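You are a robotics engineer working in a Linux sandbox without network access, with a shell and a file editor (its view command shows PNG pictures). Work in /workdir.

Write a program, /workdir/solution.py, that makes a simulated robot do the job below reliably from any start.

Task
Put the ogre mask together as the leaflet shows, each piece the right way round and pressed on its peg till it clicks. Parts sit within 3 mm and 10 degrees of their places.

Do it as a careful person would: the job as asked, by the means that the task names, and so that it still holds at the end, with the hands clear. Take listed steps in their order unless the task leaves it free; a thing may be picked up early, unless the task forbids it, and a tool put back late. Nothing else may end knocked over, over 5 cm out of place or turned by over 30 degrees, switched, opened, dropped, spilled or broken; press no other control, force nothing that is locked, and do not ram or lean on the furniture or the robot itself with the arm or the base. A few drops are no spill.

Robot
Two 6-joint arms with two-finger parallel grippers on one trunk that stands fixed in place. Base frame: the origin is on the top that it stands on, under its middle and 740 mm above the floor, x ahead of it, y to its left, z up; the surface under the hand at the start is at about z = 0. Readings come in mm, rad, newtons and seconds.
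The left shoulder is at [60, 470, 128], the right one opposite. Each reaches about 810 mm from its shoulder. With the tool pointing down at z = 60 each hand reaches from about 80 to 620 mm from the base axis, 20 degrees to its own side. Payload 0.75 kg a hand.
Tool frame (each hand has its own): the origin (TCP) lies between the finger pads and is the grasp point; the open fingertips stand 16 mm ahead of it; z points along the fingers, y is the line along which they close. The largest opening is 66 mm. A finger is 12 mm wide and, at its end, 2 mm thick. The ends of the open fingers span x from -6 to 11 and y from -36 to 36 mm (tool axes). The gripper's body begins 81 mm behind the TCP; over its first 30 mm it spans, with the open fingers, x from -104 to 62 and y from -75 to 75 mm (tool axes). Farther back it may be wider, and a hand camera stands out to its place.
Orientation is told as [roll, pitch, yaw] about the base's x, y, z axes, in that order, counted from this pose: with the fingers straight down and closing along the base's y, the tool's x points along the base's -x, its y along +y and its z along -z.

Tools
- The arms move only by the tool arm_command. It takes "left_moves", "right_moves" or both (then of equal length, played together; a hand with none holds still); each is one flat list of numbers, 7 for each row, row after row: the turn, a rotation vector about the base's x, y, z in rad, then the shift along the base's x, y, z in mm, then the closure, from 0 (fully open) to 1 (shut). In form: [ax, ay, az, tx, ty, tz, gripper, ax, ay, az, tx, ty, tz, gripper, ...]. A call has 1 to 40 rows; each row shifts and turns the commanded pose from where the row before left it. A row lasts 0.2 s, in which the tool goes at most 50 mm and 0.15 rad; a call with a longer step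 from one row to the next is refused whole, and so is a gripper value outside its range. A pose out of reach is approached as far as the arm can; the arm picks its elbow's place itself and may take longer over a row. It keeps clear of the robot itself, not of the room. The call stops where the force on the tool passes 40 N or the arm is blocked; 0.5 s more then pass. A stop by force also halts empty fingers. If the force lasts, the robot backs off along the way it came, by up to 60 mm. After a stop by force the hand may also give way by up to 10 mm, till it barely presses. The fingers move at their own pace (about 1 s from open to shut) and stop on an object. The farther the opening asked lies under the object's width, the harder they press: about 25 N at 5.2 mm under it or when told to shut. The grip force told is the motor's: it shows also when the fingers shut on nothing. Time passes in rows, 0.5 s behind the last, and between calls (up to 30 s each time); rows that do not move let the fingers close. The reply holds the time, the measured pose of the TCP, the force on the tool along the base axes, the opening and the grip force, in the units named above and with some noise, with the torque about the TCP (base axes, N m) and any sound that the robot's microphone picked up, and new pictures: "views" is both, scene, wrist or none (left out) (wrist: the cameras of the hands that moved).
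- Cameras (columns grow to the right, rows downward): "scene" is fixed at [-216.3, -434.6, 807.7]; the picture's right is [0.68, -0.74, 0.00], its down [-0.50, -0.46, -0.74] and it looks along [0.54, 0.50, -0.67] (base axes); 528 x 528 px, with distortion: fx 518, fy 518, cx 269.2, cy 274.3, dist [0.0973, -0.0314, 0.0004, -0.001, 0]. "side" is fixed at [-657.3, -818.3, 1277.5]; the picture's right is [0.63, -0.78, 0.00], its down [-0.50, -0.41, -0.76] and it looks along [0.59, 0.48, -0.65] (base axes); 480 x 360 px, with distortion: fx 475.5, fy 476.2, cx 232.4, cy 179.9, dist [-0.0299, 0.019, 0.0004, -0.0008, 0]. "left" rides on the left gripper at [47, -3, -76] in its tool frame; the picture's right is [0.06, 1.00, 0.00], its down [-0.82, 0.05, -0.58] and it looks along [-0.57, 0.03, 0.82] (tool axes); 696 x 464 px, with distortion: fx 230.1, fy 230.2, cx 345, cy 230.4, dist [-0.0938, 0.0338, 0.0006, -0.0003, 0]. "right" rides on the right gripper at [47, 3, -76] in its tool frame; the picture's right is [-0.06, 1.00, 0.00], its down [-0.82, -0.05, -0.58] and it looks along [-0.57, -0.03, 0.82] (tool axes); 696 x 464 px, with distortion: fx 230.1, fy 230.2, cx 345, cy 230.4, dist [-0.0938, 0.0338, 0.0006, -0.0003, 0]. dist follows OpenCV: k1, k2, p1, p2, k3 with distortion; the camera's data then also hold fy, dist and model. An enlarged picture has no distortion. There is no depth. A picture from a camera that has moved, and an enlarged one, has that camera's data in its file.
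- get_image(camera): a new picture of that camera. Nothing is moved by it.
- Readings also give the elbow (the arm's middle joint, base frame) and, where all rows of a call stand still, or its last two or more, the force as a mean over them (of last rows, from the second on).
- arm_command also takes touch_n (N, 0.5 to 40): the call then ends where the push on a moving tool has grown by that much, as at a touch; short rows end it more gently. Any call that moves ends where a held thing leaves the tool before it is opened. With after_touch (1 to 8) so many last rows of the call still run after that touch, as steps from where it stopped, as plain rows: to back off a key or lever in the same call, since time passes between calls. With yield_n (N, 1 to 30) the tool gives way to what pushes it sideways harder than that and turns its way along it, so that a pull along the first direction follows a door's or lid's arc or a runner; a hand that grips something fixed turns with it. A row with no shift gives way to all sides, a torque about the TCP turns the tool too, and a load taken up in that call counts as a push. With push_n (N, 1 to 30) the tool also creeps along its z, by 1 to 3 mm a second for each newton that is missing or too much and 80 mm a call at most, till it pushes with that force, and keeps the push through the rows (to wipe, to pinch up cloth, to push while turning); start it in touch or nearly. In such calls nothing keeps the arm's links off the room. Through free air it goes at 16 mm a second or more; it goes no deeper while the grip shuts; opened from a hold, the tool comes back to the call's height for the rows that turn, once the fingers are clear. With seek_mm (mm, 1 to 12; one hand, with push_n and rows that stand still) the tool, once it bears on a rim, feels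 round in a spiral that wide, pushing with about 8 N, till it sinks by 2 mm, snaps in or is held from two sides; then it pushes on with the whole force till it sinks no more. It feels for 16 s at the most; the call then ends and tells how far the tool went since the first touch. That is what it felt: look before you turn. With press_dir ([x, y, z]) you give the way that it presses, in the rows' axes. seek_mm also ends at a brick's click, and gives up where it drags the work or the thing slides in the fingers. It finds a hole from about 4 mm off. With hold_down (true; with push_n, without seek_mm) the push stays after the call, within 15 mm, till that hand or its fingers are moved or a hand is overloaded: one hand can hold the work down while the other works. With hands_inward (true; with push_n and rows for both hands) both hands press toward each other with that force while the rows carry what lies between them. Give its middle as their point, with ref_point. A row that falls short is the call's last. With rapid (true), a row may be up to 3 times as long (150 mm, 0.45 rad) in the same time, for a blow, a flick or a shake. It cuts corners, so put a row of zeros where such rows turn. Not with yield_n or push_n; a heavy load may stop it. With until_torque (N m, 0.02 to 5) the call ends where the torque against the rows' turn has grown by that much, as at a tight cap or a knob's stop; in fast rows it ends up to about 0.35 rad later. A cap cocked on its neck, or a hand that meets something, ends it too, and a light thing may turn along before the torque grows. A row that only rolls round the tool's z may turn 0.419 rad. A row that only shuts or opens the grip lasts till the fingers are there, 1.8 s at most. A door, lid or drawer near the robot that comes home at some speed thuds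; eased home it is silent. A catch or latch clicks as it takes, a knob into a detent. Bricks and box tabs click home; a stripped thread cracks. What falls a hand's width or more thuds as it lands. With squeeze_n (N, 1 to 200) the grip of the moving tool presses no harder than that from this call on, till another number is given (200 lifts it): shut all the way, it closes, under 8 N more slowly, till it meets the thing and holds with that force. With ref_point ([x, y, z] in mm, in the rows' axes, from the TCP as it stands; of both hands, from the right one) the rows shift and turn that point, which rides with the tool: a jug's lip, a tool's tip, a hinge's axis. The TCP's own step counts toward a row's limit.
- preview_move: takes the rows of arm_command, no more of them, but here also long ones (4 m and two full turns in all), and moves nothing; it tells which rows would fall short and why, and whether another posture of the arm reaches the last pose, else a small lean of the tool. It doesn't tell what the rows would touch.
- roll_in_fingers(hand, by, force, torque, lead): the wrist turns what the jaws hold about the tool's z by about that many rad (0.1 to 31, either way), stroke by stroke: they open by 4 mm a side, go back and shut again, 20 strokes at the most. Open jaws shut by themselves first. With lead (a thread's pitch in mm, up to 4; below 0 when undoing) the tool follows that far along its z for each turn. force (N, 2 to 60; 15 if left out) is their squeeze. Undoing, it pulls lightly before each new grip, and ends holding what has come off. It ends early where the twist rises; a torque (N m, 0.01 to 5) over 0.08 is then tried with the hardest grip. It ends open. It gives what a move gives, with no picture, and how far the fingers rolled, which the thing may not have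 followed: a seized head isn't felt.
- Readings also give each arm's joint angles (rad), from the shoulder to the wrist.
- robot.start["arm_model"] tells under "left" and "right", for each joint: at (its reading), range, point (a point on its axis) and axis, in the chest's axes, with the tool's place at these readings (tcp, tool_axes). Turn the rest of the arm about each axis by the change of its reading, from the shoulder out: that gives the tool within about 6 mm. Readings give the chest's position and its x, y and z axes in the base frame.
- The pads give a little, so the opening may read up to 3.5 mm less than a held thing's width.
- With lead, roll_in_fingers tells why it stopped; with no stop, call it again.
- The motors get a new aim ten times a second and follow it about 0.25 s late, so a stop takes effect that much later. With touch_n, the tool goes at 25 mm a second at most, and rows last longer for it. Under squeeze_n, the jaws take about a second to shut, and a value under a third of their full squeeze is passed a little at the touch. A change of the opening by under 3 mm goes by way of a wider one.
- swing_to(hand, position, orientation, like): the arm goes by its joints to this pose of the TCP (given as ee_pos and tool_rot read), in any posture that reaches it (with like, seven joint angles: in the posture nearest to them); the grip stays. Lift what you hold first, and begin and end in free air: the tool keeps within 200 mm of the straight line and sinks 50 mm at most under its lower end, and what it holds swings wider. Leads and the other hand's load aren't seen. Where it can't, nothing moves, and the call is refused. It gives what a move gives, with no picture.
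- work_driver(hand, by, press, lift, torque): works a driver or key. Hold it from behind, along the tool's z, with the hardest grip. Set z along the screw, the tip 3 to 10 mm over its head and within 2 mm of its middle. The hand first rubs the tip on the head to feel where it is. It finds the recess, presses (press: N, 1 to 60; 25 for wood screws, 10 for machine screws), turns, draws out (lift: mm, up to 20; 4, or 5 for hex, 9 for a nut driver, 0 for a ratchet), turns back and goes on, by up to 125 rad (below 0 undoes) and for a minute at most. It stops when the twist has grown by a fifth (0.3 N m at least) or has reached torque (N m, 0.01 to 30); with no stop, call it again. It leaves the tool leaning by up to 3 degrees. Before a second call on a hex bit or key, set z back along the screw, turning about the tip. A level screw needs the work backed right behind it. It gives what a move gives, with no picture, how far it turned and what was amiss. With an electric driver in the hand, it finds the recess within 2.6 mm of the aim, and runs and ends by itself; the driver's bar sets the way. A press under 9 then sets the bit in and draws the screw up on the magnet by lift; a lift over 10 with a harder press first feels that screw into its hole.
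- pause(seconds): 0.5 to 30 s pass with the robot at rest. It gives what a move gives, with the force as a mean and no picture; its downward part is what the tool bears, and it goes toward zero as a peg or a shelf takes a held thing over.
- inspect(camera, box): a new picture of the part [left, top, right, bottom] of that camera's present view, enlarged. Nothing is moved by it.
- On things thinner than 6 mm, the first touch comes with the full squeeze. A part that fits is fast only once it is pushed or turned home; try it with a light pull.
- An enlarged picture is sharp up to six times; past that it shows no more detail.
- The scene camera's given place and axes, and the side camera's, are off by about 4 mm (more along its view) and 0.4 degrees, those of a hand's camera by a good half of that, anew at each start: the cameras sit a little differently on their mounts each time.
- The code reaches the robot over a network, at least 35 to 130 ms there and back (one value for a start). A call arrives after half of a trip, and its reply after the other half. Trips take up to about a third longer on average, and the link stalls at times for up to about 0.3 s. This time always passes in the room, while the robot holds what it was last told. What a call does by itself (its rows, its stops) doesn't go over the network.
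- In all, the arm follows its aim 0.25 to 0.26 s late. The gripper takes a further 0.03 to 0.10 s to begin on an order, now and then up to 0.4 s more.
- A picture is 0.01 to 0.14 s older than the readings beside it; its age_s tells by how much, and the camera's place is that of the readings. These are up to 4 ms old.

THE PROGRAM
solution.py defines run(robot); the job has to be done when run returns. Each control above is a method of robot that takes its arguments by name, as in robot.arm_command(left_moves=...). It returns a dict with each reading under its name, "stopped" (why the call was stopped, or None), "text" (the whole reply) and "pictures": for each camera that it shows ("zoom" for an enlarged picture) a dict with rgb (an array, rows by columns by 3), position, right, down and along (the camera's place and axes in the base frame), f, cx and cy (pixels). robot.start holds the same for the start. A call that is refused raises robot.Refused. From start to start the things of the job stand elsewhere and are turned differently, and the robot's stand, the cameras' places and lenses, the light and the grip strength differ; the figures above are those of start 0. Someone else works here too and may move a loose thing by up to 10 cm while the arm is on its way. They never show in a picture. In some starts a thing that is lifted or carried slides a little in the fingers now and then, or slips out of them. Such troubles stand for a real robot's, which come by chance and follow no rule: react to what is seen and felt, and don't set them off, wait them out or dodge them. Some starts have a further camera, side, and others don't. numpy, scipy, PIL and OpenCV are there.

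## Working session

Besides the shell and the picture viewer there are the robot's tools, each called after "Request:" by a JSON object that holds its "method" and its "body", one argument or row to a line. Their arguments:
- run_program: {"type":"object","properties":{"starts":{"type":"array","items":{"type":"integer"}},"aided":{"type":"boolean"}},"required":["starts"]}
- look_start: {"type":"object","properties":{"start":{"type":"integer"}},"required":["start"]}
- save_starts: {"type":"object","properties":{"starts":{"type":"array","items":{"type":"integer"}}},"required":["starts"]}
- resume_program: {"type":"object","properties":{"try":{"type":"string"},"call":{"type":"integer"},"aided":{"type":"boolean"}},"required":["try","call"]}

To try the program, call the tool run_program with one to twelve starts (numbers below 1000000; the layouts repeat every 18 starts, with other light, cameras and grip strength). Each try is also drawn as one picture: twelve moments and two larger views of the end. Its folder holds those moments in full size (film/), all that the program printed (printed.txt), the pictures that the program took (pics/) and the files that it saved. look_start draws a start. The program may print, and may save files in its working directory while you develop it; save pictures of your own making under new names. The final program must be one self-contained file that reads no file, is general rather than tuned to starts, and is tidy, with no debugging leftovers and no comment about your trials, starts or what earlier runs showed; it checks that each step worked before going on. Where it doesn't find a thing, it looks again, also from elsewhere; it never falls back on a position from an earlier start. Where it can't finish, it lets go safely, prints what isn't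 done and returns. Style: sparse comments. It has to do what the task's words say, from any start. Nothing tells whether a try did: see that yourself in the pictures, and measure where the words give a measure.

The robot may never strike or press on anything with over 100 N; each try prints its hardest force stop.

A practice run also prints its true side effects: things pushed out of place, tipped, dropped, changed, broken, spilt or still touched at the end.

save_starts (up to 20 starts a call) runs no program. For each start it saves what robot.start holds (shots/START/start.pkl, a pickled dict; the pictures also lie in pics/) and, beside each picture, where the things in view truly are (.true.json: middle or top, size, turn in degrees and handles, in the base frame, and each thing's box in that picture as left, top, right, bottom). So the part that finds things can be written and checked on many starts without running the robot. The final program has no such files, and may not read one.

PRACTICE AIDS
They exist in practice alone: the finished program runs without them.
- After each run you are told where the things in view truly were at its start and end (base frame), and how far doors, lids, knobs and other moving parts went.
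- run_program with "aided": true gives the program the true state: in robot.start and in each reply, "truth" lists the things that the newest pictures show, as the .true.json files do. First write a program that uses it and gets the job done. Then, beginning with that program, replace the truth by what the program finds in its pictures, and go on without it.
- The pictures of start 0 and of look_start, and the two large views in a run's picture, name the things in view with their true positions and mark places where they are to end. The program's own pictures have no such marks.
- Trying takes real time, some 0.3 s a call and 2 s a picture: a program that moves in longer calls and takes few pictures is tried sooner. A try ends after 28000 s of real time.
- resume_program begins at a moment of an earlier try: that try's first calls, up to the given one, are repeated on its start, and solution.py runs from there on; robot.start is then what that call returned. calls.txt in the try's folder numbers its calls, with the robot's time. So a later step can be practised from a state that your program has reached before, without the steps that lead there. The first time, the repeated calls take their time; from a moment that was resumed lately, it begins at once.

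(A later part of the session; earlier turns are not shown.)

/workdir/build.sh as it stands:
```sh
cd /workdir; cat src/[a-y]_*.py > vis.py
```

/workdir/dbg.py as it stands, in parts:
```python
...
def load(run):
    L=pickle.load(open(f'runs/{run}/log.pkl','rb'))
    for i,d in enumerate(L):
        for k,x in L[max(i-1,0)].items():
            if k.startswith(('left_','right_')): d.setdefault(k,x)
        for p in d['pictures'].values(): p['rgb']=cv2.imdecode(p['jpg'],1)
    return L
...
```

```bash
cd /workdir && cat src/e_arm.py src/f_belief.py
```

```text
# ---------------------------------------------------------------- arms

GRIP = pose((2.4, 0, 16), (0, np.pi, 0))
JOINTS = [0, 1, 3, 4, 5, 6]
PLAY = np.array([0.0015, 0.010, 0.0055, 0.0025, 0.0035, 0.0025])


class Chain:
    """An arm's kinematics. Poses are those of the grip: its origin lies between the
    fingertips, its z points up the fingers and they close along its y."""

    def __init__(self, start, side):
        model = start['arm_model'][side]
        chest = pose(start['chest position'])
        self.home = np.array(model['at'])[JOINTS]
        self.limits = np.array(model['range'])[JOINTS]
        self.limits[4, 0] = 0.3  # nearer to straight, the wrist may flip over
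        self.points = carry(chest, model['point'])[JOINTS]
        self.axes = unit(np.array(model['axis'])[JOINTS])
        axes = Rotation.from_matrix(np.transpose(model['tool_axes']))
        self.rest = chest @ pose(model['tcp'], axes.as_rotvec()) @ GRIP

    def links(self, q):
        """The grip's pose, and a point on each joint's axis with its direction."""
        m, points, axes = np.eye(4), [], []
        for point, axis, angle in zip(self.points, self.axes, q - self.home):
            points.append(carry(m, point))
            axes.append(m[:3, :3] @ axis)
            step = pose(turn=axis * angle)
            step[:3, 3] = point - step[:3, :3] @ point
            m = m @ step
        return m @ self.rest, np.array(points), np.array(axes)

    def place(self, q):
        return self.links(q)[0]

    def refine(self, q, target, rounds=20):
        """The joint angles near q that give the pose, and whether they do."""
        scale = np.array([1, 1, 1, 200, 200, 200.0])
        for _ in range(rounds):
            place, points, axes = self.links(q)
            error = gap(place, target) * scale
            if norm(error) < 0.01:
                break
            slope = np.hstack([np.cross(axes, place[:3, 3] - points), axes]) * scale
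            step = np.linalg.solve(slope @ slope.T + 20 * np.eye(6), slope @ error)
            q = q + step / max(1, abs(step).max() / 0.5)
        return q, norm(error) < 0.3

    def solve(self, target):
        """The joint angles for a pose, elbow up; None if it is out of comfortable reach."""
        wrist = carry(target, (0, 0, 216))
        if norm(wrist - self.points[1]) > 597:
            return None
        q = np.array([self.home[0], 0.1, 1.3, 0, 1.7, 0])
        bearing = lambda point: np.arctan2(*(point - self.points[0])[1::-1])
        q[0] += self.axes[0, 2] * wrap(bearing(wrist) - bearing(self.points[4]))
        place, _, axes = self.links(q)
        q[5] = wrap(yaw_of(target) - yaw_of(place)) * np.sign(axes[5, 2])
        q, found = self.refine(q, target)
        q[5] = wrap(q[5])
        inside = (q > self.limits[:, 0] + 0.08).all() and (q < self.limits[:, 1] - 0.08).all()
        return q if found and inside else None


def read_grip(reply, side):
    turn = Rotation.from_euler('xyz', reply[side + '_tool_rot']) * Rotation.from_rotvec((0, np.pi, 0))
    return pose(reply[side + '_ee_pos'], turn.as_rotvec()) @ GRIP


class Drive(Chain):
    """Moves an arm by its readings. Friction leaves each joint trailing its command;
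    `lead` follows that, so that a joint which turns round is first led across its play."""

    def __init__(self, robot, side):
        super().__init__(robot.start, side)
        self.robot, self.side = robot, side
        self.lead, self.play = np.zeros(6), PLAY.copy()
        self.closure = 0.0
        self.note(robot.start)

    def note(self, reply):
        self.reply = reply
        self.q = self.refine(np.array(reply[self.side + '_joint angles'])[JOINTS], read_grip(reply, self.side), 3)[0]
        self.width = reply[self.side + '_grip_width']

    def send(self, rows, **options):
        moves = [float(v) for row in rows for v in (*row[3:], *row[:3], self.closure)]
        self.note(self.robot.arm_command(**{self.side + '_moves': moves}, **options))
        return not self.reply['stopped']

    def rows(self, a, b, pace):
        """Rows from one set of angles to another: a straight line, eased at both ends."""
        first, last = self.place(a), self.place(b)
        spin = wrap(yaw_of(last) - yaw_of(first))
        by_joints = (b - a) @ (self.links((a + b) / 2)[2][:, 2])
        spin += 2 * np.pi * round((by_joints - spin) / (2 * np.pi))
        lean = turn_of(inv(flat(0, 0, 0, spin) @ first) @ last)
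        shift = last[:3, 3] - first[:3, 3]
        count = int(np.ceil(1.5 * max(norm(shift) / pace, (abs(spin) + norm(lean)) / 0.14, 0.1)))
        t = np.linspace(0, 1, count + 1)
        poses = []
        for s in t * t * (3 - 2 * t):
            m = flat(0, 0, 0, s * spin) @ first @ pose(turn=s * lean)
            m[:3, 3] = first[:3, 3] + s * shift
            poses.append(m @ inv(GRIP))
        return [gap(p, n) for p, n in zip(poses, poses[1:])]

    def drive(self, goal, pace=40, **options):
        """One move to the given angles; False if it was stopped."""
        before, lead = self.q, self.lead
        end = self.place(goal)
        last = goal - before
        if abs(last).max() > 0.2:
            way = gap(end, self.place(before))
            last = goal - self.refine(goal, pose(0.05 * way[:3]) @ end, 3)[0]
            last[5] = (goal - before)[5]
        wanted = np.where(abs(goal - before) > 0.001, np.sign(last) * self.play, lead)
        rows = self.rows(before + lead, goal + wanted, pace) + [np.zeros(6)]
        free = all(self.send(rows[i:i + 40], **(options if i + 40 >= len(rows) else {}))
                   for i in range(0, len(rows), 40))
        moved = self.q - before
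        self.lead = np.where(abs(moved) > 0.002, np.sign(last) * self.play, wanted + goal - self.q)
        self.lead = np.clip(self.lead, -self.play, self.play) if free else np.zeros(6)
        return free


class Belief:
    """A Kalman filter over the arms' errors and the places of the things."""

    def __init__(self):
        self.x, self.cov = np.zeros(0), np.zeros((0, 0))

    def add(self, values, spread):
        self.x = np.r_[self.x, values]
        self.cov = block_diag(self.cov, np.diag(np.square(spread)))
        return np.arange(len(self.x) - len(values), len(self.x))

    def loosen(self, slots, spread, keep=1.0):
        self.x[slots] *= keep
        self.cov[slots] *= keep
        self.cov[:, slots] *= keep
        self.cov[slots, slots] += np.square(spread)

    def linear(self, function, slots):
        """A function of the state: its value and its slope."""
        value = function(self.x)
        slope = np.zeros((len(value), len(self.x)))
        for slot in slots:
            x = self.x.copy()
            x[slot] += 1e-4
            slope[:, slot] = (function(x) - value) / 1e-4
        return value, slope

    def update(self, misfit, slots, firmness, doubt):
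        """Draws `misfit` toward zero. `doubt` limits how firm the measurement can be."""
        eye = np.eye(len(doubt))
        firmness = np.linalg.solve(eye + firmness * np.square(doubt), firmness)
        before = self.x
        for _ in range(2):
            value, slope = self.linear(misfit, slots)
            gain = self.cov @ slope.T @ np.linalg.solve(eye + firmness @ slope @ self.cov @ slope.T, firmness)
            self.x = before - gain @ (value + slope @ (before - self.x))
        self.cov = self.cov - gain @ slope @ self.cov
        self.cov = (self.cov + self.cov.T) / 2


JOINT_ERROR = np.radians([1, 0.7, 0.7, 3.5, 3.5, 3])
BASE_ERROR = np.array([8.0, 8.0, 2.0])
MOUNT_ERROR = np.array([1.5, 1.5, 1.5, 0.004, 0.004, 0.004])
LOCAL_ERROR = np.array([0.8, 0.8, 0.8, 0.003, 0.003, 0.003])


class Arm(Drive):
    """An arm whose true pose is estimated. Its errors are offsets of the joints and of its
    base, the seat of its camera, and a small rest that changes as it moves."""

    def __init__(self, robot, side, belief):
        self.belief = belief
        self.slots = belief.add(np.zeros(21), np.r_[JOINT_ERROR, BASE_ERROR, MOUNT_ERROR, LOCAL_ERROR])
        self.q = np.zeros(6)
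        super().__init__(robot, side)
        self.lens = View(robot.start['pictures'][side])
        self.mount = inv(self.place(self.q)) @ self.lens.read

    def note(self, reply):
        before = self.q
        super().note(reply)
        keep = np.exp(-norm(self.q - before) / 0.6 - 0.01)
        self.belief.loosen(self.slots[15:], LOCAL_ERROR * np.sqrt(1 - keep ** 2), keep)

    def errors(self, x=None):
        return (self.belief.x if x is None else x)[self.slots]

    def grip(self, x=None):
        e = self.errors(x)
        m = self.place(self.q + e[:6])
        return pose(m[:3, 3] + e[6:9] + e[15:18], e[18:]) @ pose(-m[:3, 3]) @ m

    def camera(self, x=None):
        """The camera's pose in the grip's frame."""
        e = self.errors(x)
        return self.mount @ pose(e[9:12], e[12:15])

    def eye(self, x=None):
        return self.grip(x) @ self.camera(x)

    def angles(self, target):
        """The readings at which the grip would truly be at a pose, or None."""
        e = self.errors()
        q = self.solve(pose(target[:3, 3] - e[6:9] - e[15:18], -e[18:]) @ pose(-target[:3, 3]) @ target)
        return None if q is None else q - e[:6]

    def go(self, target, pace=40, **options):
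        q = self.angles(target)
        return q is not None and self.drive(q, pace, **options)

    def nudge(self, target, point, within=0.25):
        """Brings a point of the grip level with its place in a pose near by. The shoulder and
        elbow, which have the most play, stay as they are."""
        free = [0, 3, 4, 5]
        for _ in range(6):
            now = self.grip() @ pose(point)
            error = gap(now, target @ pose(point))
            if norm(error[:2]) < within and abs(error[5]) < 0.01:
                return True
            _, points, axes = self.links(self.q + self.errors()[:6])
            weights = np.array([1, 1, 0, 20, 20, 50])
            slope = np.hstack([np.cross(axes, now[:3, 3] - points), axes])[free] * weights
            step = np.zeros(6)
            step[free] = np.linalg.solve(slope @ slope.T + np.diag([300, 1, 1, 1]) ** 2 * 0.5, slope @ (error * weights))
            self.drive(self.q + step)
        return False

    def set_width(self, width):
        self.closure = float(np.clip(1 - width / 66, 0, 1))
        self.send([np.zeros(6)])

    def picture(self, points=None, margin=0):
        """A picture, enlarged to these points of the room if some are given."""
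        if points is None:
            return View(self.robot.get_image(camera=self.side)['pictures'][self.side])
        seen = carry(inv(self.eye()), points)
        uv = np.clip(self.lens.pixel(seen), 0, self.lens.size)
        low, high = uv.min(0), uv.max(0)
        half = (high - low) / 2 + margin * self.lens.f / max(seen[:, 2].mean(), 30)
        half = self.lens.size / 2 * np.clip((2 * half / self.lens.size).max(), 1 / 6, 1)
        centre = np.clip((low + high) / 2, half, self.lens.size - half)
        box = [int(v) for v in np.r_[centre - half, centre + half]]
        return View(self.robot.inspect(camera=self.side, box=box)['pictures']['zoom'])

    def fingers(self, view):
        return finger_cover(view, inv(self.camera()), self.width)

    def find_fingers(self):
        """Learns the camera's seat from the open fingertips."""
        view = self.picture(carry(self.grip(), [(0, -48, 10), (0, 48, 10)]))
        fit = fit_model(self.width, view, inv(self.camera()), view.blank(), [4, 4, 4, 1e-3, 1e-3, 1e-3],
                        [(1.2, 5), (0.6, 4), (0.3, 3)])
        if fit.share > 0.7:
            self.belief.update(lambda x: (self.camera(x) @ fit.place)[:3, 3], self.slots, fit.firmness[:3, :3], [0.2] * 3)
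        return fit.share > 0.7


class Thing:
    """Something that lies level, at a place that the belief holds."""

    def __init__(self, belief, model, x, y, yaw, z=0.0):
        self.belief, self.model, self.z = belief, model, z
        self.slots = belief.add([x, y, yaw], [40, 40, 0.3])

    def place(self, x=None):
        x, y, yaw = (self.belief.x if x is None else x)[self.slots]
        return flat(x, y, self.z, yaw)

    def corners(self):
        low, high = self.model.outline.min(0), self.model.outline.max(0)
        return carry(self.place(), [(x, y, z) for x in (low[0], high[0]) for y in (low[1], high[1])
                                    for z in (0, self.model.top)])

    def learn(self, arm, fit, doubt):
        misfit = lambda x: twist(inv(arm.eye(x) @ fit.place) @ self.place(x))
        self.belief.update(misfit, np.r_[arm.slots, self.slots], fit.firmness, doubt)
```

```bash
cd /workdir && cat dev.py dev2.py e8.py
```

```text
import pickle, time
class Logged:
    def __init__(s, robot):
        s.r = robot; s.start = robot.start; s.Refused = robot.Refused; s.log = []; s.tag = ''; s.keep('start', {}, robot.start)
    def keep(s, name, kw, r):
        d = {k: v for k, v in r.items() if k != 'pictures'}
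        d['pictures'] = {c: {**{a: b for a, b in p.items() if a != 'rgb'}, 'jpg': cv2.imencode('.jpg', p['rgb'], [1, 95, cv2.IMWRITE_JPEG_SAMPLING_FACTOR, cv2.IMWRITE_JPEG_SAMPLING_FACTOR_444])[1]} for c, p in r.get('pictures', {}).items()}
        d['tag'] = s.tag; d['call'] = name; d['kw'] = kw; s.log.append(d); return r
    def __getattr__(s, name):
        return lambda **kw: s.keep(name, kw, getattr(s.r, name)(**kw))
    def save(s): pickle.dump(s.log, open('log.pkl', 'wb'))
np.set_printoptions(precision=2, suppress=True, linewidth=200)
NM = {'carved nose': 'nose', 'round eye': 'eye', 'gilt diadem': 'diadem', 'fanged mouth': 'mouth', 'brow jewel': 'jewel', 'ogre mask': 'mask'}

PEGS=[np.array(p)*(s,1,1) for p in FLAT_PEGS+[EYE_PEG] for s in (1,-1)]
def hid(v,place,h):
    h=h.copy()
    for p in PEGS:
        o=oval(0,0,5.2,n=12) if abs(p[0])==EYE_PEG[0] else oblong(0,0,7.1,3.5)
        v.cover(h,carry(place,np.vstack([np.c_[o,0*o[:,0]],np.c_[o*.8,0*o[:,0]+8]])+p))
    return h
def overlay(view,model,place,im=None,col=(0,255,255)):
    im=np.clip(view.rgb,0,255).astype(np.uint8).copy() if im is None else im
    P=[model.surface(model.edges[None,:,:2])[0]] if len(model.edges) else []
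    if model is not MASK: P.append(silhouette(model,view,place)[0])
    for u in view.pixel(carry(place,np.vstack(P))):
        if view.shows(u): cv2.circle(im,tuple(np.round(u*16).astype(int)),14,col,-1,cv2.LINE_AA,4)
    return im
def show(m): return f'{m[:3,3]} {np.degrees(turn_of(m))}'
def run(robot):
    robot = Logged(robot)
    try: main(robot)
    finally: robot.save()
N=[0]
def save(im): N[0]+=1; cv2.imwrite(f'o{N[0]:02d}.jpg', im[...,::-1])
def see_mask(a, mask, v, h, first=False):
    g = inv(a.eye()) @ mask.place()
    if first:
        M = mask.place(); pl = Plan(v, a.eye(), h, (M[0,3]-220,M[0,3]+220,M[1,3]-220,M[1,3]+220), 30, 3.0)
        s,x,y,w = pl.match(MASK, M[:2,3], 70, yaw_of(M)+np.radians(np.arange(-14,15,2))); g = inv(a.eye()) @ flat(x,y,30,w)
        g = fit_model(MASK, v, g, h, [20,20,20,.1,.1,.1], [(2.5,6),(2,5),(1.2,5),(.8,4)]).place
    f = fit_model(MASK, v, g, hid(v, g, h), [8,8,8,.05,.05,.05], [(1,5),(.7,4),(.5,3),(.4,3)])
    if f.share > .5: mask.learn(a, f, [.3,.3,.5,.002,.002,.001])
    else: print('mask', f.share)
    return f
def true_things(robot):
    tr = robot.start['truth']; tr = tr['things'] if isinstance(tr, dict) else tr; out = []
    for t in tr:
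        n = NM.get(t['name'], t['name'])
        if n == 'mask': out.append((n, flat(*t['centre'][:2], 30, np.radians(t['yaw']))))
        elif n in PIECES:
            m = PIECES[n]; c = (m.outline.max(0) + m.outline.min(0)) / 2; out.append((n, flat(*t['centre'][:2], 0, np.radians(t['yaw'])) @ flat(-c[0], -c[1], 0)))
    return out
def said(a): return a.reply['text'].split('clock')[0].strip() + ' '.join(l for l in a.reply['text'].split('\n') if not l.startswith(('clock', 'left_', 'right_', 'chest')) and 'joints allow' not in l)
def main(robot):
    TT = true_things(robot); B = Belief(); l = Arm(robot, 'left', B); a = Arm(robot, 'right', B); M = dict(TT)['mask']
    mask = Thing(B, MASK, *M[:2,3], yaw_of(M), 30); on = []
    def aimed(T, d, yaw, pitch):
        G = flat(0,0,0,yaw) @ pose(turn=(0, pitch, 0)); G[:3,3] = T - G[:3,:3] @ (np.array([.2,0,-.98]) * d + (-44.6, 0, 92)); return G
    l.go(flat(270, 350, 230, -.5)); a.go(flat(300, -350, 200, .4)); print('fingers', a.find_fingers())
    for yaw, pitch in ((1.2, -.3), (2.2, -.3), (0, -.3), (1,0)):
        if a.go(aimed(M[:3,3], 240, yaw, pitch)):
            robot.tag = 'mask'; v = a.picture(mask.corners(), 10); f = see_mask(a, mask, v, a.fingers(v), True)
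    todo = [('nose', (0,0,0))] + [('eye', (34.1,26,0)), ('eye', (-34.1,26,0))]
    for k, (name, peg) in enumerate(todo):
        P = min([P for n, P in TT if n == name], key=lambda P: P[1,3]); TT = [t for t in TT if t[1] is not P]
        m = PIECES[name]; p = Thing(B, m, *P[:2,3], yaw_of(P)); b = np.arctan2(P[1,3] + 470, P[0,3] - 60)
        if name == 'eye': B.x[p.slots[2]] = np.pi - .3
        grasp = flat(0, 2.3, 8) if name == 'nose' else flat(0,0,4)
        if name == 'nose' and abs(wrap(yaw_of(p.place()) - b)) > 2: grasp = grasp @ flat(0,0,0,np.pi)
        robot.tag = 'grasp'; a.set_width(66 if name == 'nose' else 44); print(a.go(pose((0,0,75)) @ p.place() @ grasp))
        v = a.picture(); pl = Plan(v, a.eye(), a.fingers(v), (P[0,3]-130,P[0,3]+130,P[1,3]-130,P[1,3]+130), 12, 1.5)
        s, *xyw = pl.match(m, P[:2,3], 35, yaw_of(p.place())+np.radians(np.arange(-6,7,2))); B.x[p.slots] = xyw
        for z in (45, 30):
            a.go(pose((0,0,z)) @ p.place() @ grasp, 25); v = a.picture(p.corners(), 10); g = inv(a.eye()) @ p.place()
            f = fit_model(m, v, g, a.fingers(v), [10,10,2,.01,.01,.1], [(1,5),(.7,4),(.4,3)]); B.loosen(p.slots, [1,1,.01]); p.learn(a, f, [.5,.5,2,.05,.05,.02])
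        a.go(p.place() @ grasp, 8); home = a.grip(); a.set_width(0); hold = inv(home) @ p.place(); print(name, f.share, a.width, 'hold', show(hold))
        def see_held(v=None):
            nonlocal hold
            v = v or a.picture(carry(a.grip() @ hold, m.rings().reshape(-1,3)), 5)
            f = fit_bodies([(m, hold, a.fingers(v))], v, inv(a.camera()), [3,3,1.5,.01,.04,.05], [(.8,5),(.5,4),(.3,3)])
            hold = a.camera() @ f.place @ hold; return f.share
        print('held', see_held(), show(hold))
        a.go(pose((0,0,75)) @ home, 25); seat = pose(peg)
        if name == 'eye': seat = seat @ flat(0,0,0,np.pi/2*0)
        def look(tag):
            robot.tag = tag; v = a.picture(carry(a.grip(), [(-75,-60,-20),(75,60,-20),(-75,60,-20)])); sh = see_held(v); h = a.fingers(v); v.cover_piece(h, m, inv(a.camera()) @ hold)
            g = inv(a.eye()) @ mask.place()
            for mm, s in on: v.cover_piece(h, mm, g @ s)
            B.loosen(mask.slots, [1,1,.01]); f = see_mask(a, mask, v, cv2.dilate(h, np.ones((5,5))))
            print(tag, f'{sh:.2f} {f.share:.2f}', 'direct', show(inv(f.place @ seat) @ inv(a.camera()) @ hold), 'hold', show(hold)); save(overlay(v, m, inv(a.camera()) @ hold, overlay(v, MASK, f.place), (255,0,255)))
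        goal = lambda z: pose((0,0,z)) @ mask.place() @ seat @ inv(hold)
        err = lambda: show(inv(mask.place() @ seat) @ a.grip() @ hold)
        a.go(goal(50)); look('high'); a.go(goal(20), 15); look('mid'); a.go(goal(11.5), 6); look('low')
        n = len(robot.log); a.nudge(goal(11.5), hold[:3,3]); print('nudged', len(robot.log) - n, err()); look('check')
        a.nudge(goal(11.5), hold[:3,3]); a.go(goal(5), 3); print('z5', err(), np.array(a.reply['right_ft_force']), said(a)); look('in')
        for i in range(10):
            if k == 1: a.send([np.zeros(6)] * 8, push_n=6 + 3 * i)
            else: a.send([np.r_[0,0,-1.,0,0,0]] * 2 + [np.zeros(6)])
            print('push', err(), np.array(a.reply['right_ft_force']), a.width, said(a))
            if 'click' in a.reply['text'] or a.reply['right_ft_force'][2] > 30: break
        look('end'); a.lead *= 0; a.set_width(a.width + 6); print(said(a)); a.send([np.r_[0,0,10.,0,0,0]] * 6); print(said(a)); on.append((m, seat))
        v = a.picture(); save(overlay(v, m, inv(a.eye()) @ mask.place() @ seat))
```

```bash
cd /workdir && cat e9.py k7.py k8.py plot.py sh.py dbg.py; ls runs; ls runs/015*; cat start0/pics/000_scene.json | head -30
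```

```text
def main(robot):
    B = Belief(); l = Arm(robot, 'left', B); a = Arm(robot, 'right', B); Z = np.zeros(6)
    a.go(flat(300, -350, 200, .4)); a.go(flat(280, -100, 140, 1.2)); a.go(flat(280, -100, 110, 1.2), 10)
    robot.tag = 'zero'
    for i in range(5): a.send([Z])
    robot.tag = 'pause'
    for i in range(2): a.note(robot.pause(seconds=4))
    for k in range(3):
        for s in (1, -1):
            robot.tag = 'xyz'[k] + '+-'[s < 0]
            for i in range(14): a.send([np.eye(6)[k] * s * .5, Z])
    for n in (2, 8):
        robot.tag = f'cycle{n}'
        for i in range(4):
            a.send([np.eye(6)[2] * 12] * 2); a.send([np.eye(6)[2] * -24 / n] * n + [Z])
    robot.tag = 'push'
    for i in range(4): a.send([Z] * 2, push_n=1)
from dbg import *
import sys
L=load(sys.argv[1]); side=sys.argv[2]
print([l for d in L for l in d.get('text','').split('\n') if 'reach' in l][:2])
C=Chain(L[0],side); prev=None; np.set_printoptions(precision=0,suppress=True)
for i,d in enumerate(L[:int(sys.argv[3])]):
    if d['call'] not in('start','arm_command'): continue
    q=C.refine(np.array(d[side+'_joint angles'])[JOINTS],read_grip(d,side),3)[0]
    if prev is not None and side+'_moves' in d['kw']:
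        cmd=C.place(prev)@inv(GRIP); qc=prev
        for r in np.reshape(d['kw'][side+'_moves'],(-1,7)):
            cmd[:3,:3]=pose(turn=r[:3])[:3,:3]@cmd[:3,:3]; cmd[:3,3]+=r[3:6]; qc=C.refine(qc,cmd@GRIP)[0]
        print(i,len(d['kw'][side+'_moves'])//7,'cmd',(qc-prev)*1e3,'moved',(q-prev)*1e3,'dlead',(qc-q)*1e3,np.array(d[side+'_ft_force']))
    prev=q
from dbg import *
from plot import plot
rows=[]
for run in ('015_start1','015_start4'):
    L=[d for d in load(run) if d['tag']]; side='right'; C=Chain(load(run)[0],side)
    cmd=read_grip(L[0],side)@inv(GRIP); Q=[];QC=[];X=[];XC=[]; marks=[]; R=[]
    for i,d in enumerate(L):
        q=C.refine(np.array(d[side+'_joint angles'])[JOINTS],read_grip(d,side),3)[0]; R.append(np.array(d[side+'_joint angles'])[JOINTS])
        for r in np.reshape(d['kw'].get(side+'_moves',[]),(-1,7)): cmd[:3,3]+=r[3:6]
        Q.append(q); QC.append(C.refine(q,cmd@GRIP)[0]); X.append(d['right_ee_pos']); XC.append(cmd[:3,3].copy())
        if d['tag']!=L[i-1]['tag']: marks.append((i,d['tag']))
    Q,QC,X,XC,R=[np.array(a)-a[0] for a in (Q,QC,X,XC,R)]
    rows+=[('xyz'[k],[XC[:,k],X[:,k]]) for k in range(3)]
    if run[-1]=='1': rows+=[(f'q{k}',[np.clip(QC[:,k]*1e3,-30,30),np.clip(Q[:,k]*1e3,-30,30),np.clip(R[:,k]*1e3,-30,30)]) for k in (0,1,2,3,4)]
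plot([(l,[np.clip(s,-9,9) if l=='z' else s for s in S]) for l,S in rows],marks=marks,h=130)
import cv2,numpy as np
def plot(rows,name='a',w=1800,h=150,marks=()):
    I=[]
    for label,series in rows:
        im=np.full((h,w,3),255,np.uint8); a=np.concatenate([np.ravel(s) for s in series]); lo,hi=a.min(),a.max()+1e-9; n=len(series[0])
        for i,t in marks: cv2.line(im,(int(i*w/n),0),(int(i*w/n),h),(200,200,200)); cv2.putText(im,t,(int(i*w/n)+2,h-4),0,.4,(90,90,90))
        for s,c in zip(series,[(255,120,0),(0,0,220),(0,150,0)]):
            P=np.c_[(np.arange(len(s))+.5)*w/n,h-8-(np.array(s)-lo)/(hi-lo)*(h-16)].astype(np.int32); cv2.polylines(im,[P],False,c,1,cv2.LINE_AA)
            for p in P: cv2.circle(im,tuple(p),2,c,-1)
        cv2.putText(im,f'{label} {lo:.1f}..{hi:.1f}',(3,14),0,.5,(0,0,0)); im[-1]=0; I.append(im)
    cv2.imwrite(f'/workdir/v/{name}.png',np.vstack(I))
import sys,glob,cv2,numpy as np
run=sys.argv[1]; F=sorted(glob.glob(f'/workdir/runs/{run}/o*.jpg'))
if len(sys.argv)>2: F=[f for i in sys.argv[2].split(',') for f in (F[int(i.split('-')[0])-1:int(i.split('-')[-1])])]
n=int(sys.argv[3]) if len(sys.argv)>3 else 4; w=min(696,1900//n)
I=[]
for f in F:
    im=cv2.resize(cv2.imread(f),(w,w*460//696),interpolation=cv2.INTER_AREA); cv2.putText(im,f.split('/')[-1][1:-4],(4,16),0,.55,(255,255,255),2); I.append(im)
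I+=[I[0]*0]*(-len(I)%n)
cv2.imwrite('/workdir/v/a.png',np.vstack([np.hstack(I[r:r+n]) for r in range(0,len(I),n)]))
from vis import *
import pickle
def load(run):
    L=pickle.load(open(f'runs/{run}/log.pkl','rb'))
    for i,d in enumerate(L):
        for k,x in L[max(i-1,0)].items():
            if k.startswith(('left_','right_')): d.setdefault(k,x)
        for p in d['pictures'].values(): p['rgb']=cv2.imdecode(p['jpg'],1)
    return L
def overlay(view,model,place,im=None,col=(0,255,255)):
    im=np.clip(view.rgb,0,255).astype(np.uint8).copy() if im is None else im
    P=[model.surface(model.edges[None,:,:2])[0]] if len(model.edges) else []
    if model is not MASK: P.append(silhouette(model,view,place)[0])
    for u in view.pixel(carry(place,np.vstack(P))):
        if view.shows(u): cv2.circle(im,tuple(np.round(u*16).astype(int)),18,col,-1,cv2.LINE_AA,4)
    return im
def sheet(I,n,name='a',w=None):
    if w: I=[cv2.resize(i,(w,w*460//696),interpolation=cv2.INTER_AREA) for i in I]
    else: I=[i[:460] for i in I]
    I=I+[I[0]*0]*(-len(I)%n)
    cv2.imwrite(f'/workdir/v/{name}.png',np.vstack([np.hstack(I[r:r+n]) for r in range(0,len(I),n)])[...,::-1])
np.set_printoptions(precision=2,suppress=True,linewidth=170)
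import json,glob
NM = {'carved nose': 'nose', 'round eye': 'eye', 'gilt diadem': 'diadem', 'fanged mouth': 'mouth', 'brow jewel': 'jewel', 'ogre mask': 'mask'}
def truth(i):
    tr={(NM.get(t['name'],t['name']),*t['centre'][:2],t.get('yaw')) for f in glob.glob(f'/workdir/shots/{i%18}/pics/*.true.json') for t in json.load(open(f))['things'] if 'centre' in t}
    out=[]
    for n,x,y,a in sorted(tr,key=lambda t:t[:3]):
        if n=='mask': out.append((n,flat(x,y,30,np.radians(a))))
        elif n in PIECES:
            m=PIECES[n]; c=(m.outline.max(0)+m.outline.min(0))/2; out.append((n,flat(x,y,0,np.radians(a))@flat(-c[0],-c[1],0)))
    return out
PEGS=[np.array(p)*(s,1,1) for p in FLAT_PEGS+[EYE_PEG] for s in (1,-1)]
def hid(v,place,h=None):
    h=v.blank() if h is None else h.copy()
    for p in PEGS:
        o=oval(0,0,5.2,n=12) if abs(p[0])==EYE_PEG[0] else oblong(0,0,7.1,3.5)
        v.cover(h,carry(place,np.vstack([np.c_[o,0*o[:,0]],np.c_[o*.8,0*o[:,0]+8]])+p))
    return h
002_start10
003_start10
004_start10
005_start10
006_start10
007_start10
007_start3
008_start0
008_start13
008_start2
008_start7
009_start0
010_start0
011_start10
012_start10
013_start10
014_start1
015_start1
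015_start4
runs/015_start1:
calls.txt
film
film.png
log.pkl
pics
printed.txt
solution.py

runs/015_start4:
calls.txt
film
film.png
log.pkl
pics
printed.txt
solution.py
{"position": [-216.3, -434.6, 807.7], "right": [0.6777, -0.7353, 0.0], "down": [-0.4956, -0.4568, -0.7387], "along": [0.5432, 0.5006, -0.674], "f": 518.0, "cx": 269.2, "cy": 274.3, "fy": 518.0, "dist": [0.0973, -0.0314, 0.0004, -0.001, 0], "model": "radial", "age_s": 0.094}
```

View /workdir/start0/pics/000_scene.png

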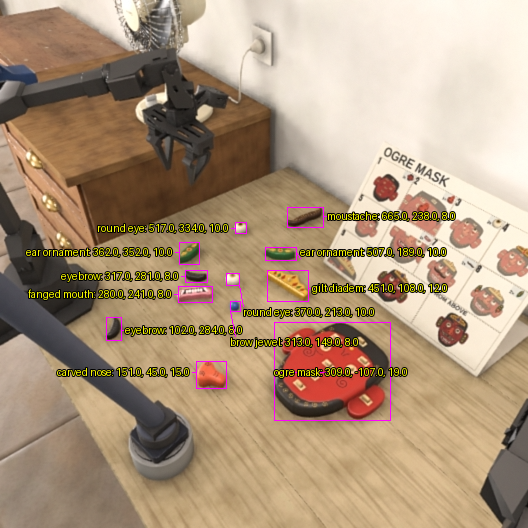

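```bash
cd /workdir && bash build.sh && python3 k8.py && python3 - <<'E'
from dbg import *
L=load('015_start1')
print(L[5]['text'])
print(L[-1]['text'])
print(L[0]['arm_model']['right'])
print([k for k in L[0]])
E
```

```text
clock: 8.7
left_ee_pos: [319.6, 148.9, 217.0]
left_tool_rot: [0.014, 0.012, -0.005]
left_ft_force: [1.3, -0.8, 1.3]
left_mean force: [0.94, -1.43, 0.82]
left_wrist_torque: [0.04, 0.02, 0.0]
left_grip_width: 65.8
left_gripper_force: 0.0
left_joint angles: [0.89, 0.195, 0.0, 1.356, 0.002, 1.609, 0.885]
left_elbow: [133.0, 378.9, 409.5]
right_ee_pos: [280.4, -97.8, 126.0]
right_tool_rot: [-0.009, 0.004, 1.197]
right_ft_force: [4.1, 7.1, -0.1]
right_mean force: [5.43, 8.59, 0.8]
right_wrist_torque: [-0.14, 0.17, -0.06]
right_grip_width: 66.0
right_gripper_force: 0.0
right_joint angles: [1.04, 0.288, 0.0, 1.531, -0.009, 1.326, -0.155]
right_elbow: [129.4, -349.9, 399.4]
right joints allow a turn about the tool's z of: [3.142, -2.793]
chest position: [-0.1, -0.0, 128.1]
chest axes: [[1.0, 0.0, 0.0], [0.0, 1.0, 0.0], [0.0, 0.0, 1.0]]
clock: 132.4
left_ee_pos: [319.6, 149.2, 217.1]
left_tool_rot: [0.012, 0.011, -0.003]
left_ft_force: [0.4, 0.8, -0.4]
left_mean force: [-0.02, 0.09, -0.42]
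left_wrist_torque: [-0.03, -0.01, 0.01]
left_grip_width: 65.8
left_gripper_force: 0.0
left_joint angles: [0.89, 0.194, 0.0, 1.358, 0.002, 1.607, 0.885]
left_elbow: [132.6, 381.2, 411.2]
right_ee_pos: [281.3, -96.9, 132.3]
right_tool_rot: [-0.01, -0.025, 1.197]
right_ft_force: [1.8, 1.4, 4.0]
right_mean force: [1.01, 1.4, 3.75]
right_wrist_torque: [-0.26, 0.11, -0.03]
right_grip_width: 66.0
right_gripper_force: 0.1
right_joint angles: [1.038, 0.269, 0.0, 1.536, -0.007, 1.312, -0.159]
right_elbow: [129.9, -355.1, 404.7]
right joints allow a turn about the tool's z of: [3.142, -2.793]
chest position: [-0.1, -0.0, 128.1]
chest axes: [[1.0, 0.0, 0.0], [0.0, 1.0, 0.0], [0.0, 0.0, 1.0]]
{'at': [0.92921, 0.39532, 0.0, 1.06046, 0.0007, 1.70187, 0.92537], 'range': [[-3.05433, 3.05433], [-1.81514, 1.22173], [0.0, 0.0], [0.03491, 3.10669], [-3.05433, 3.05433], [-1.8326, 2.19911], [-3.05433, 3.05433]], 'point': [[60.0, -470.0, -48.0], [60.0, -470.0, 0.0], [60.0, -470.0, 0.0], [162.0, -333.4, 254.0], [280.9, -174.3, 277.0], [340.4, -94.7, 288.4], [339.3, -96.0, 183.7]], 'axis': [[0.0, 0.0, 1.0], [-0.8011, 0.5985, 0.0], [0.0, 0.0, 0.0], [-0.8011, 0.5985, 0.0], [0.5946, 0.7958, 0.1149], [-0.8012, 0.5985, 0.0008], [-0.0101, -0.0123, -0.9999]], 'slides': [False, False, False, False, False, False, False], 'tcp': [338.5, -97.2, 88.7], 'tool_axes': [[-1.0, -0.0031, 0.0094], [-0.0032, 0.9999, -0.0123], [-0.0093, -0.0123, -0.9999]]}
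['stopped', 'text', 'clock', 'left_ee_pos', 'left_tool_rot', 'left_ft_force', 'left_wrist_torque', 'left_grip_width', 'left_gripper_force', 'left_joint angles', 'left_elbow', 'right_ee_pos', 'right_tool_rot', 'right_ft_force', 'right_wrist_torque', 'right_grip_width', 'right_gripper_force', 'right_joint angles', 'right_elbow', 'chest position', 'chest axes', 'truth', 'arm_model', 'pictures', 'tag', 'call', 'kw']
```

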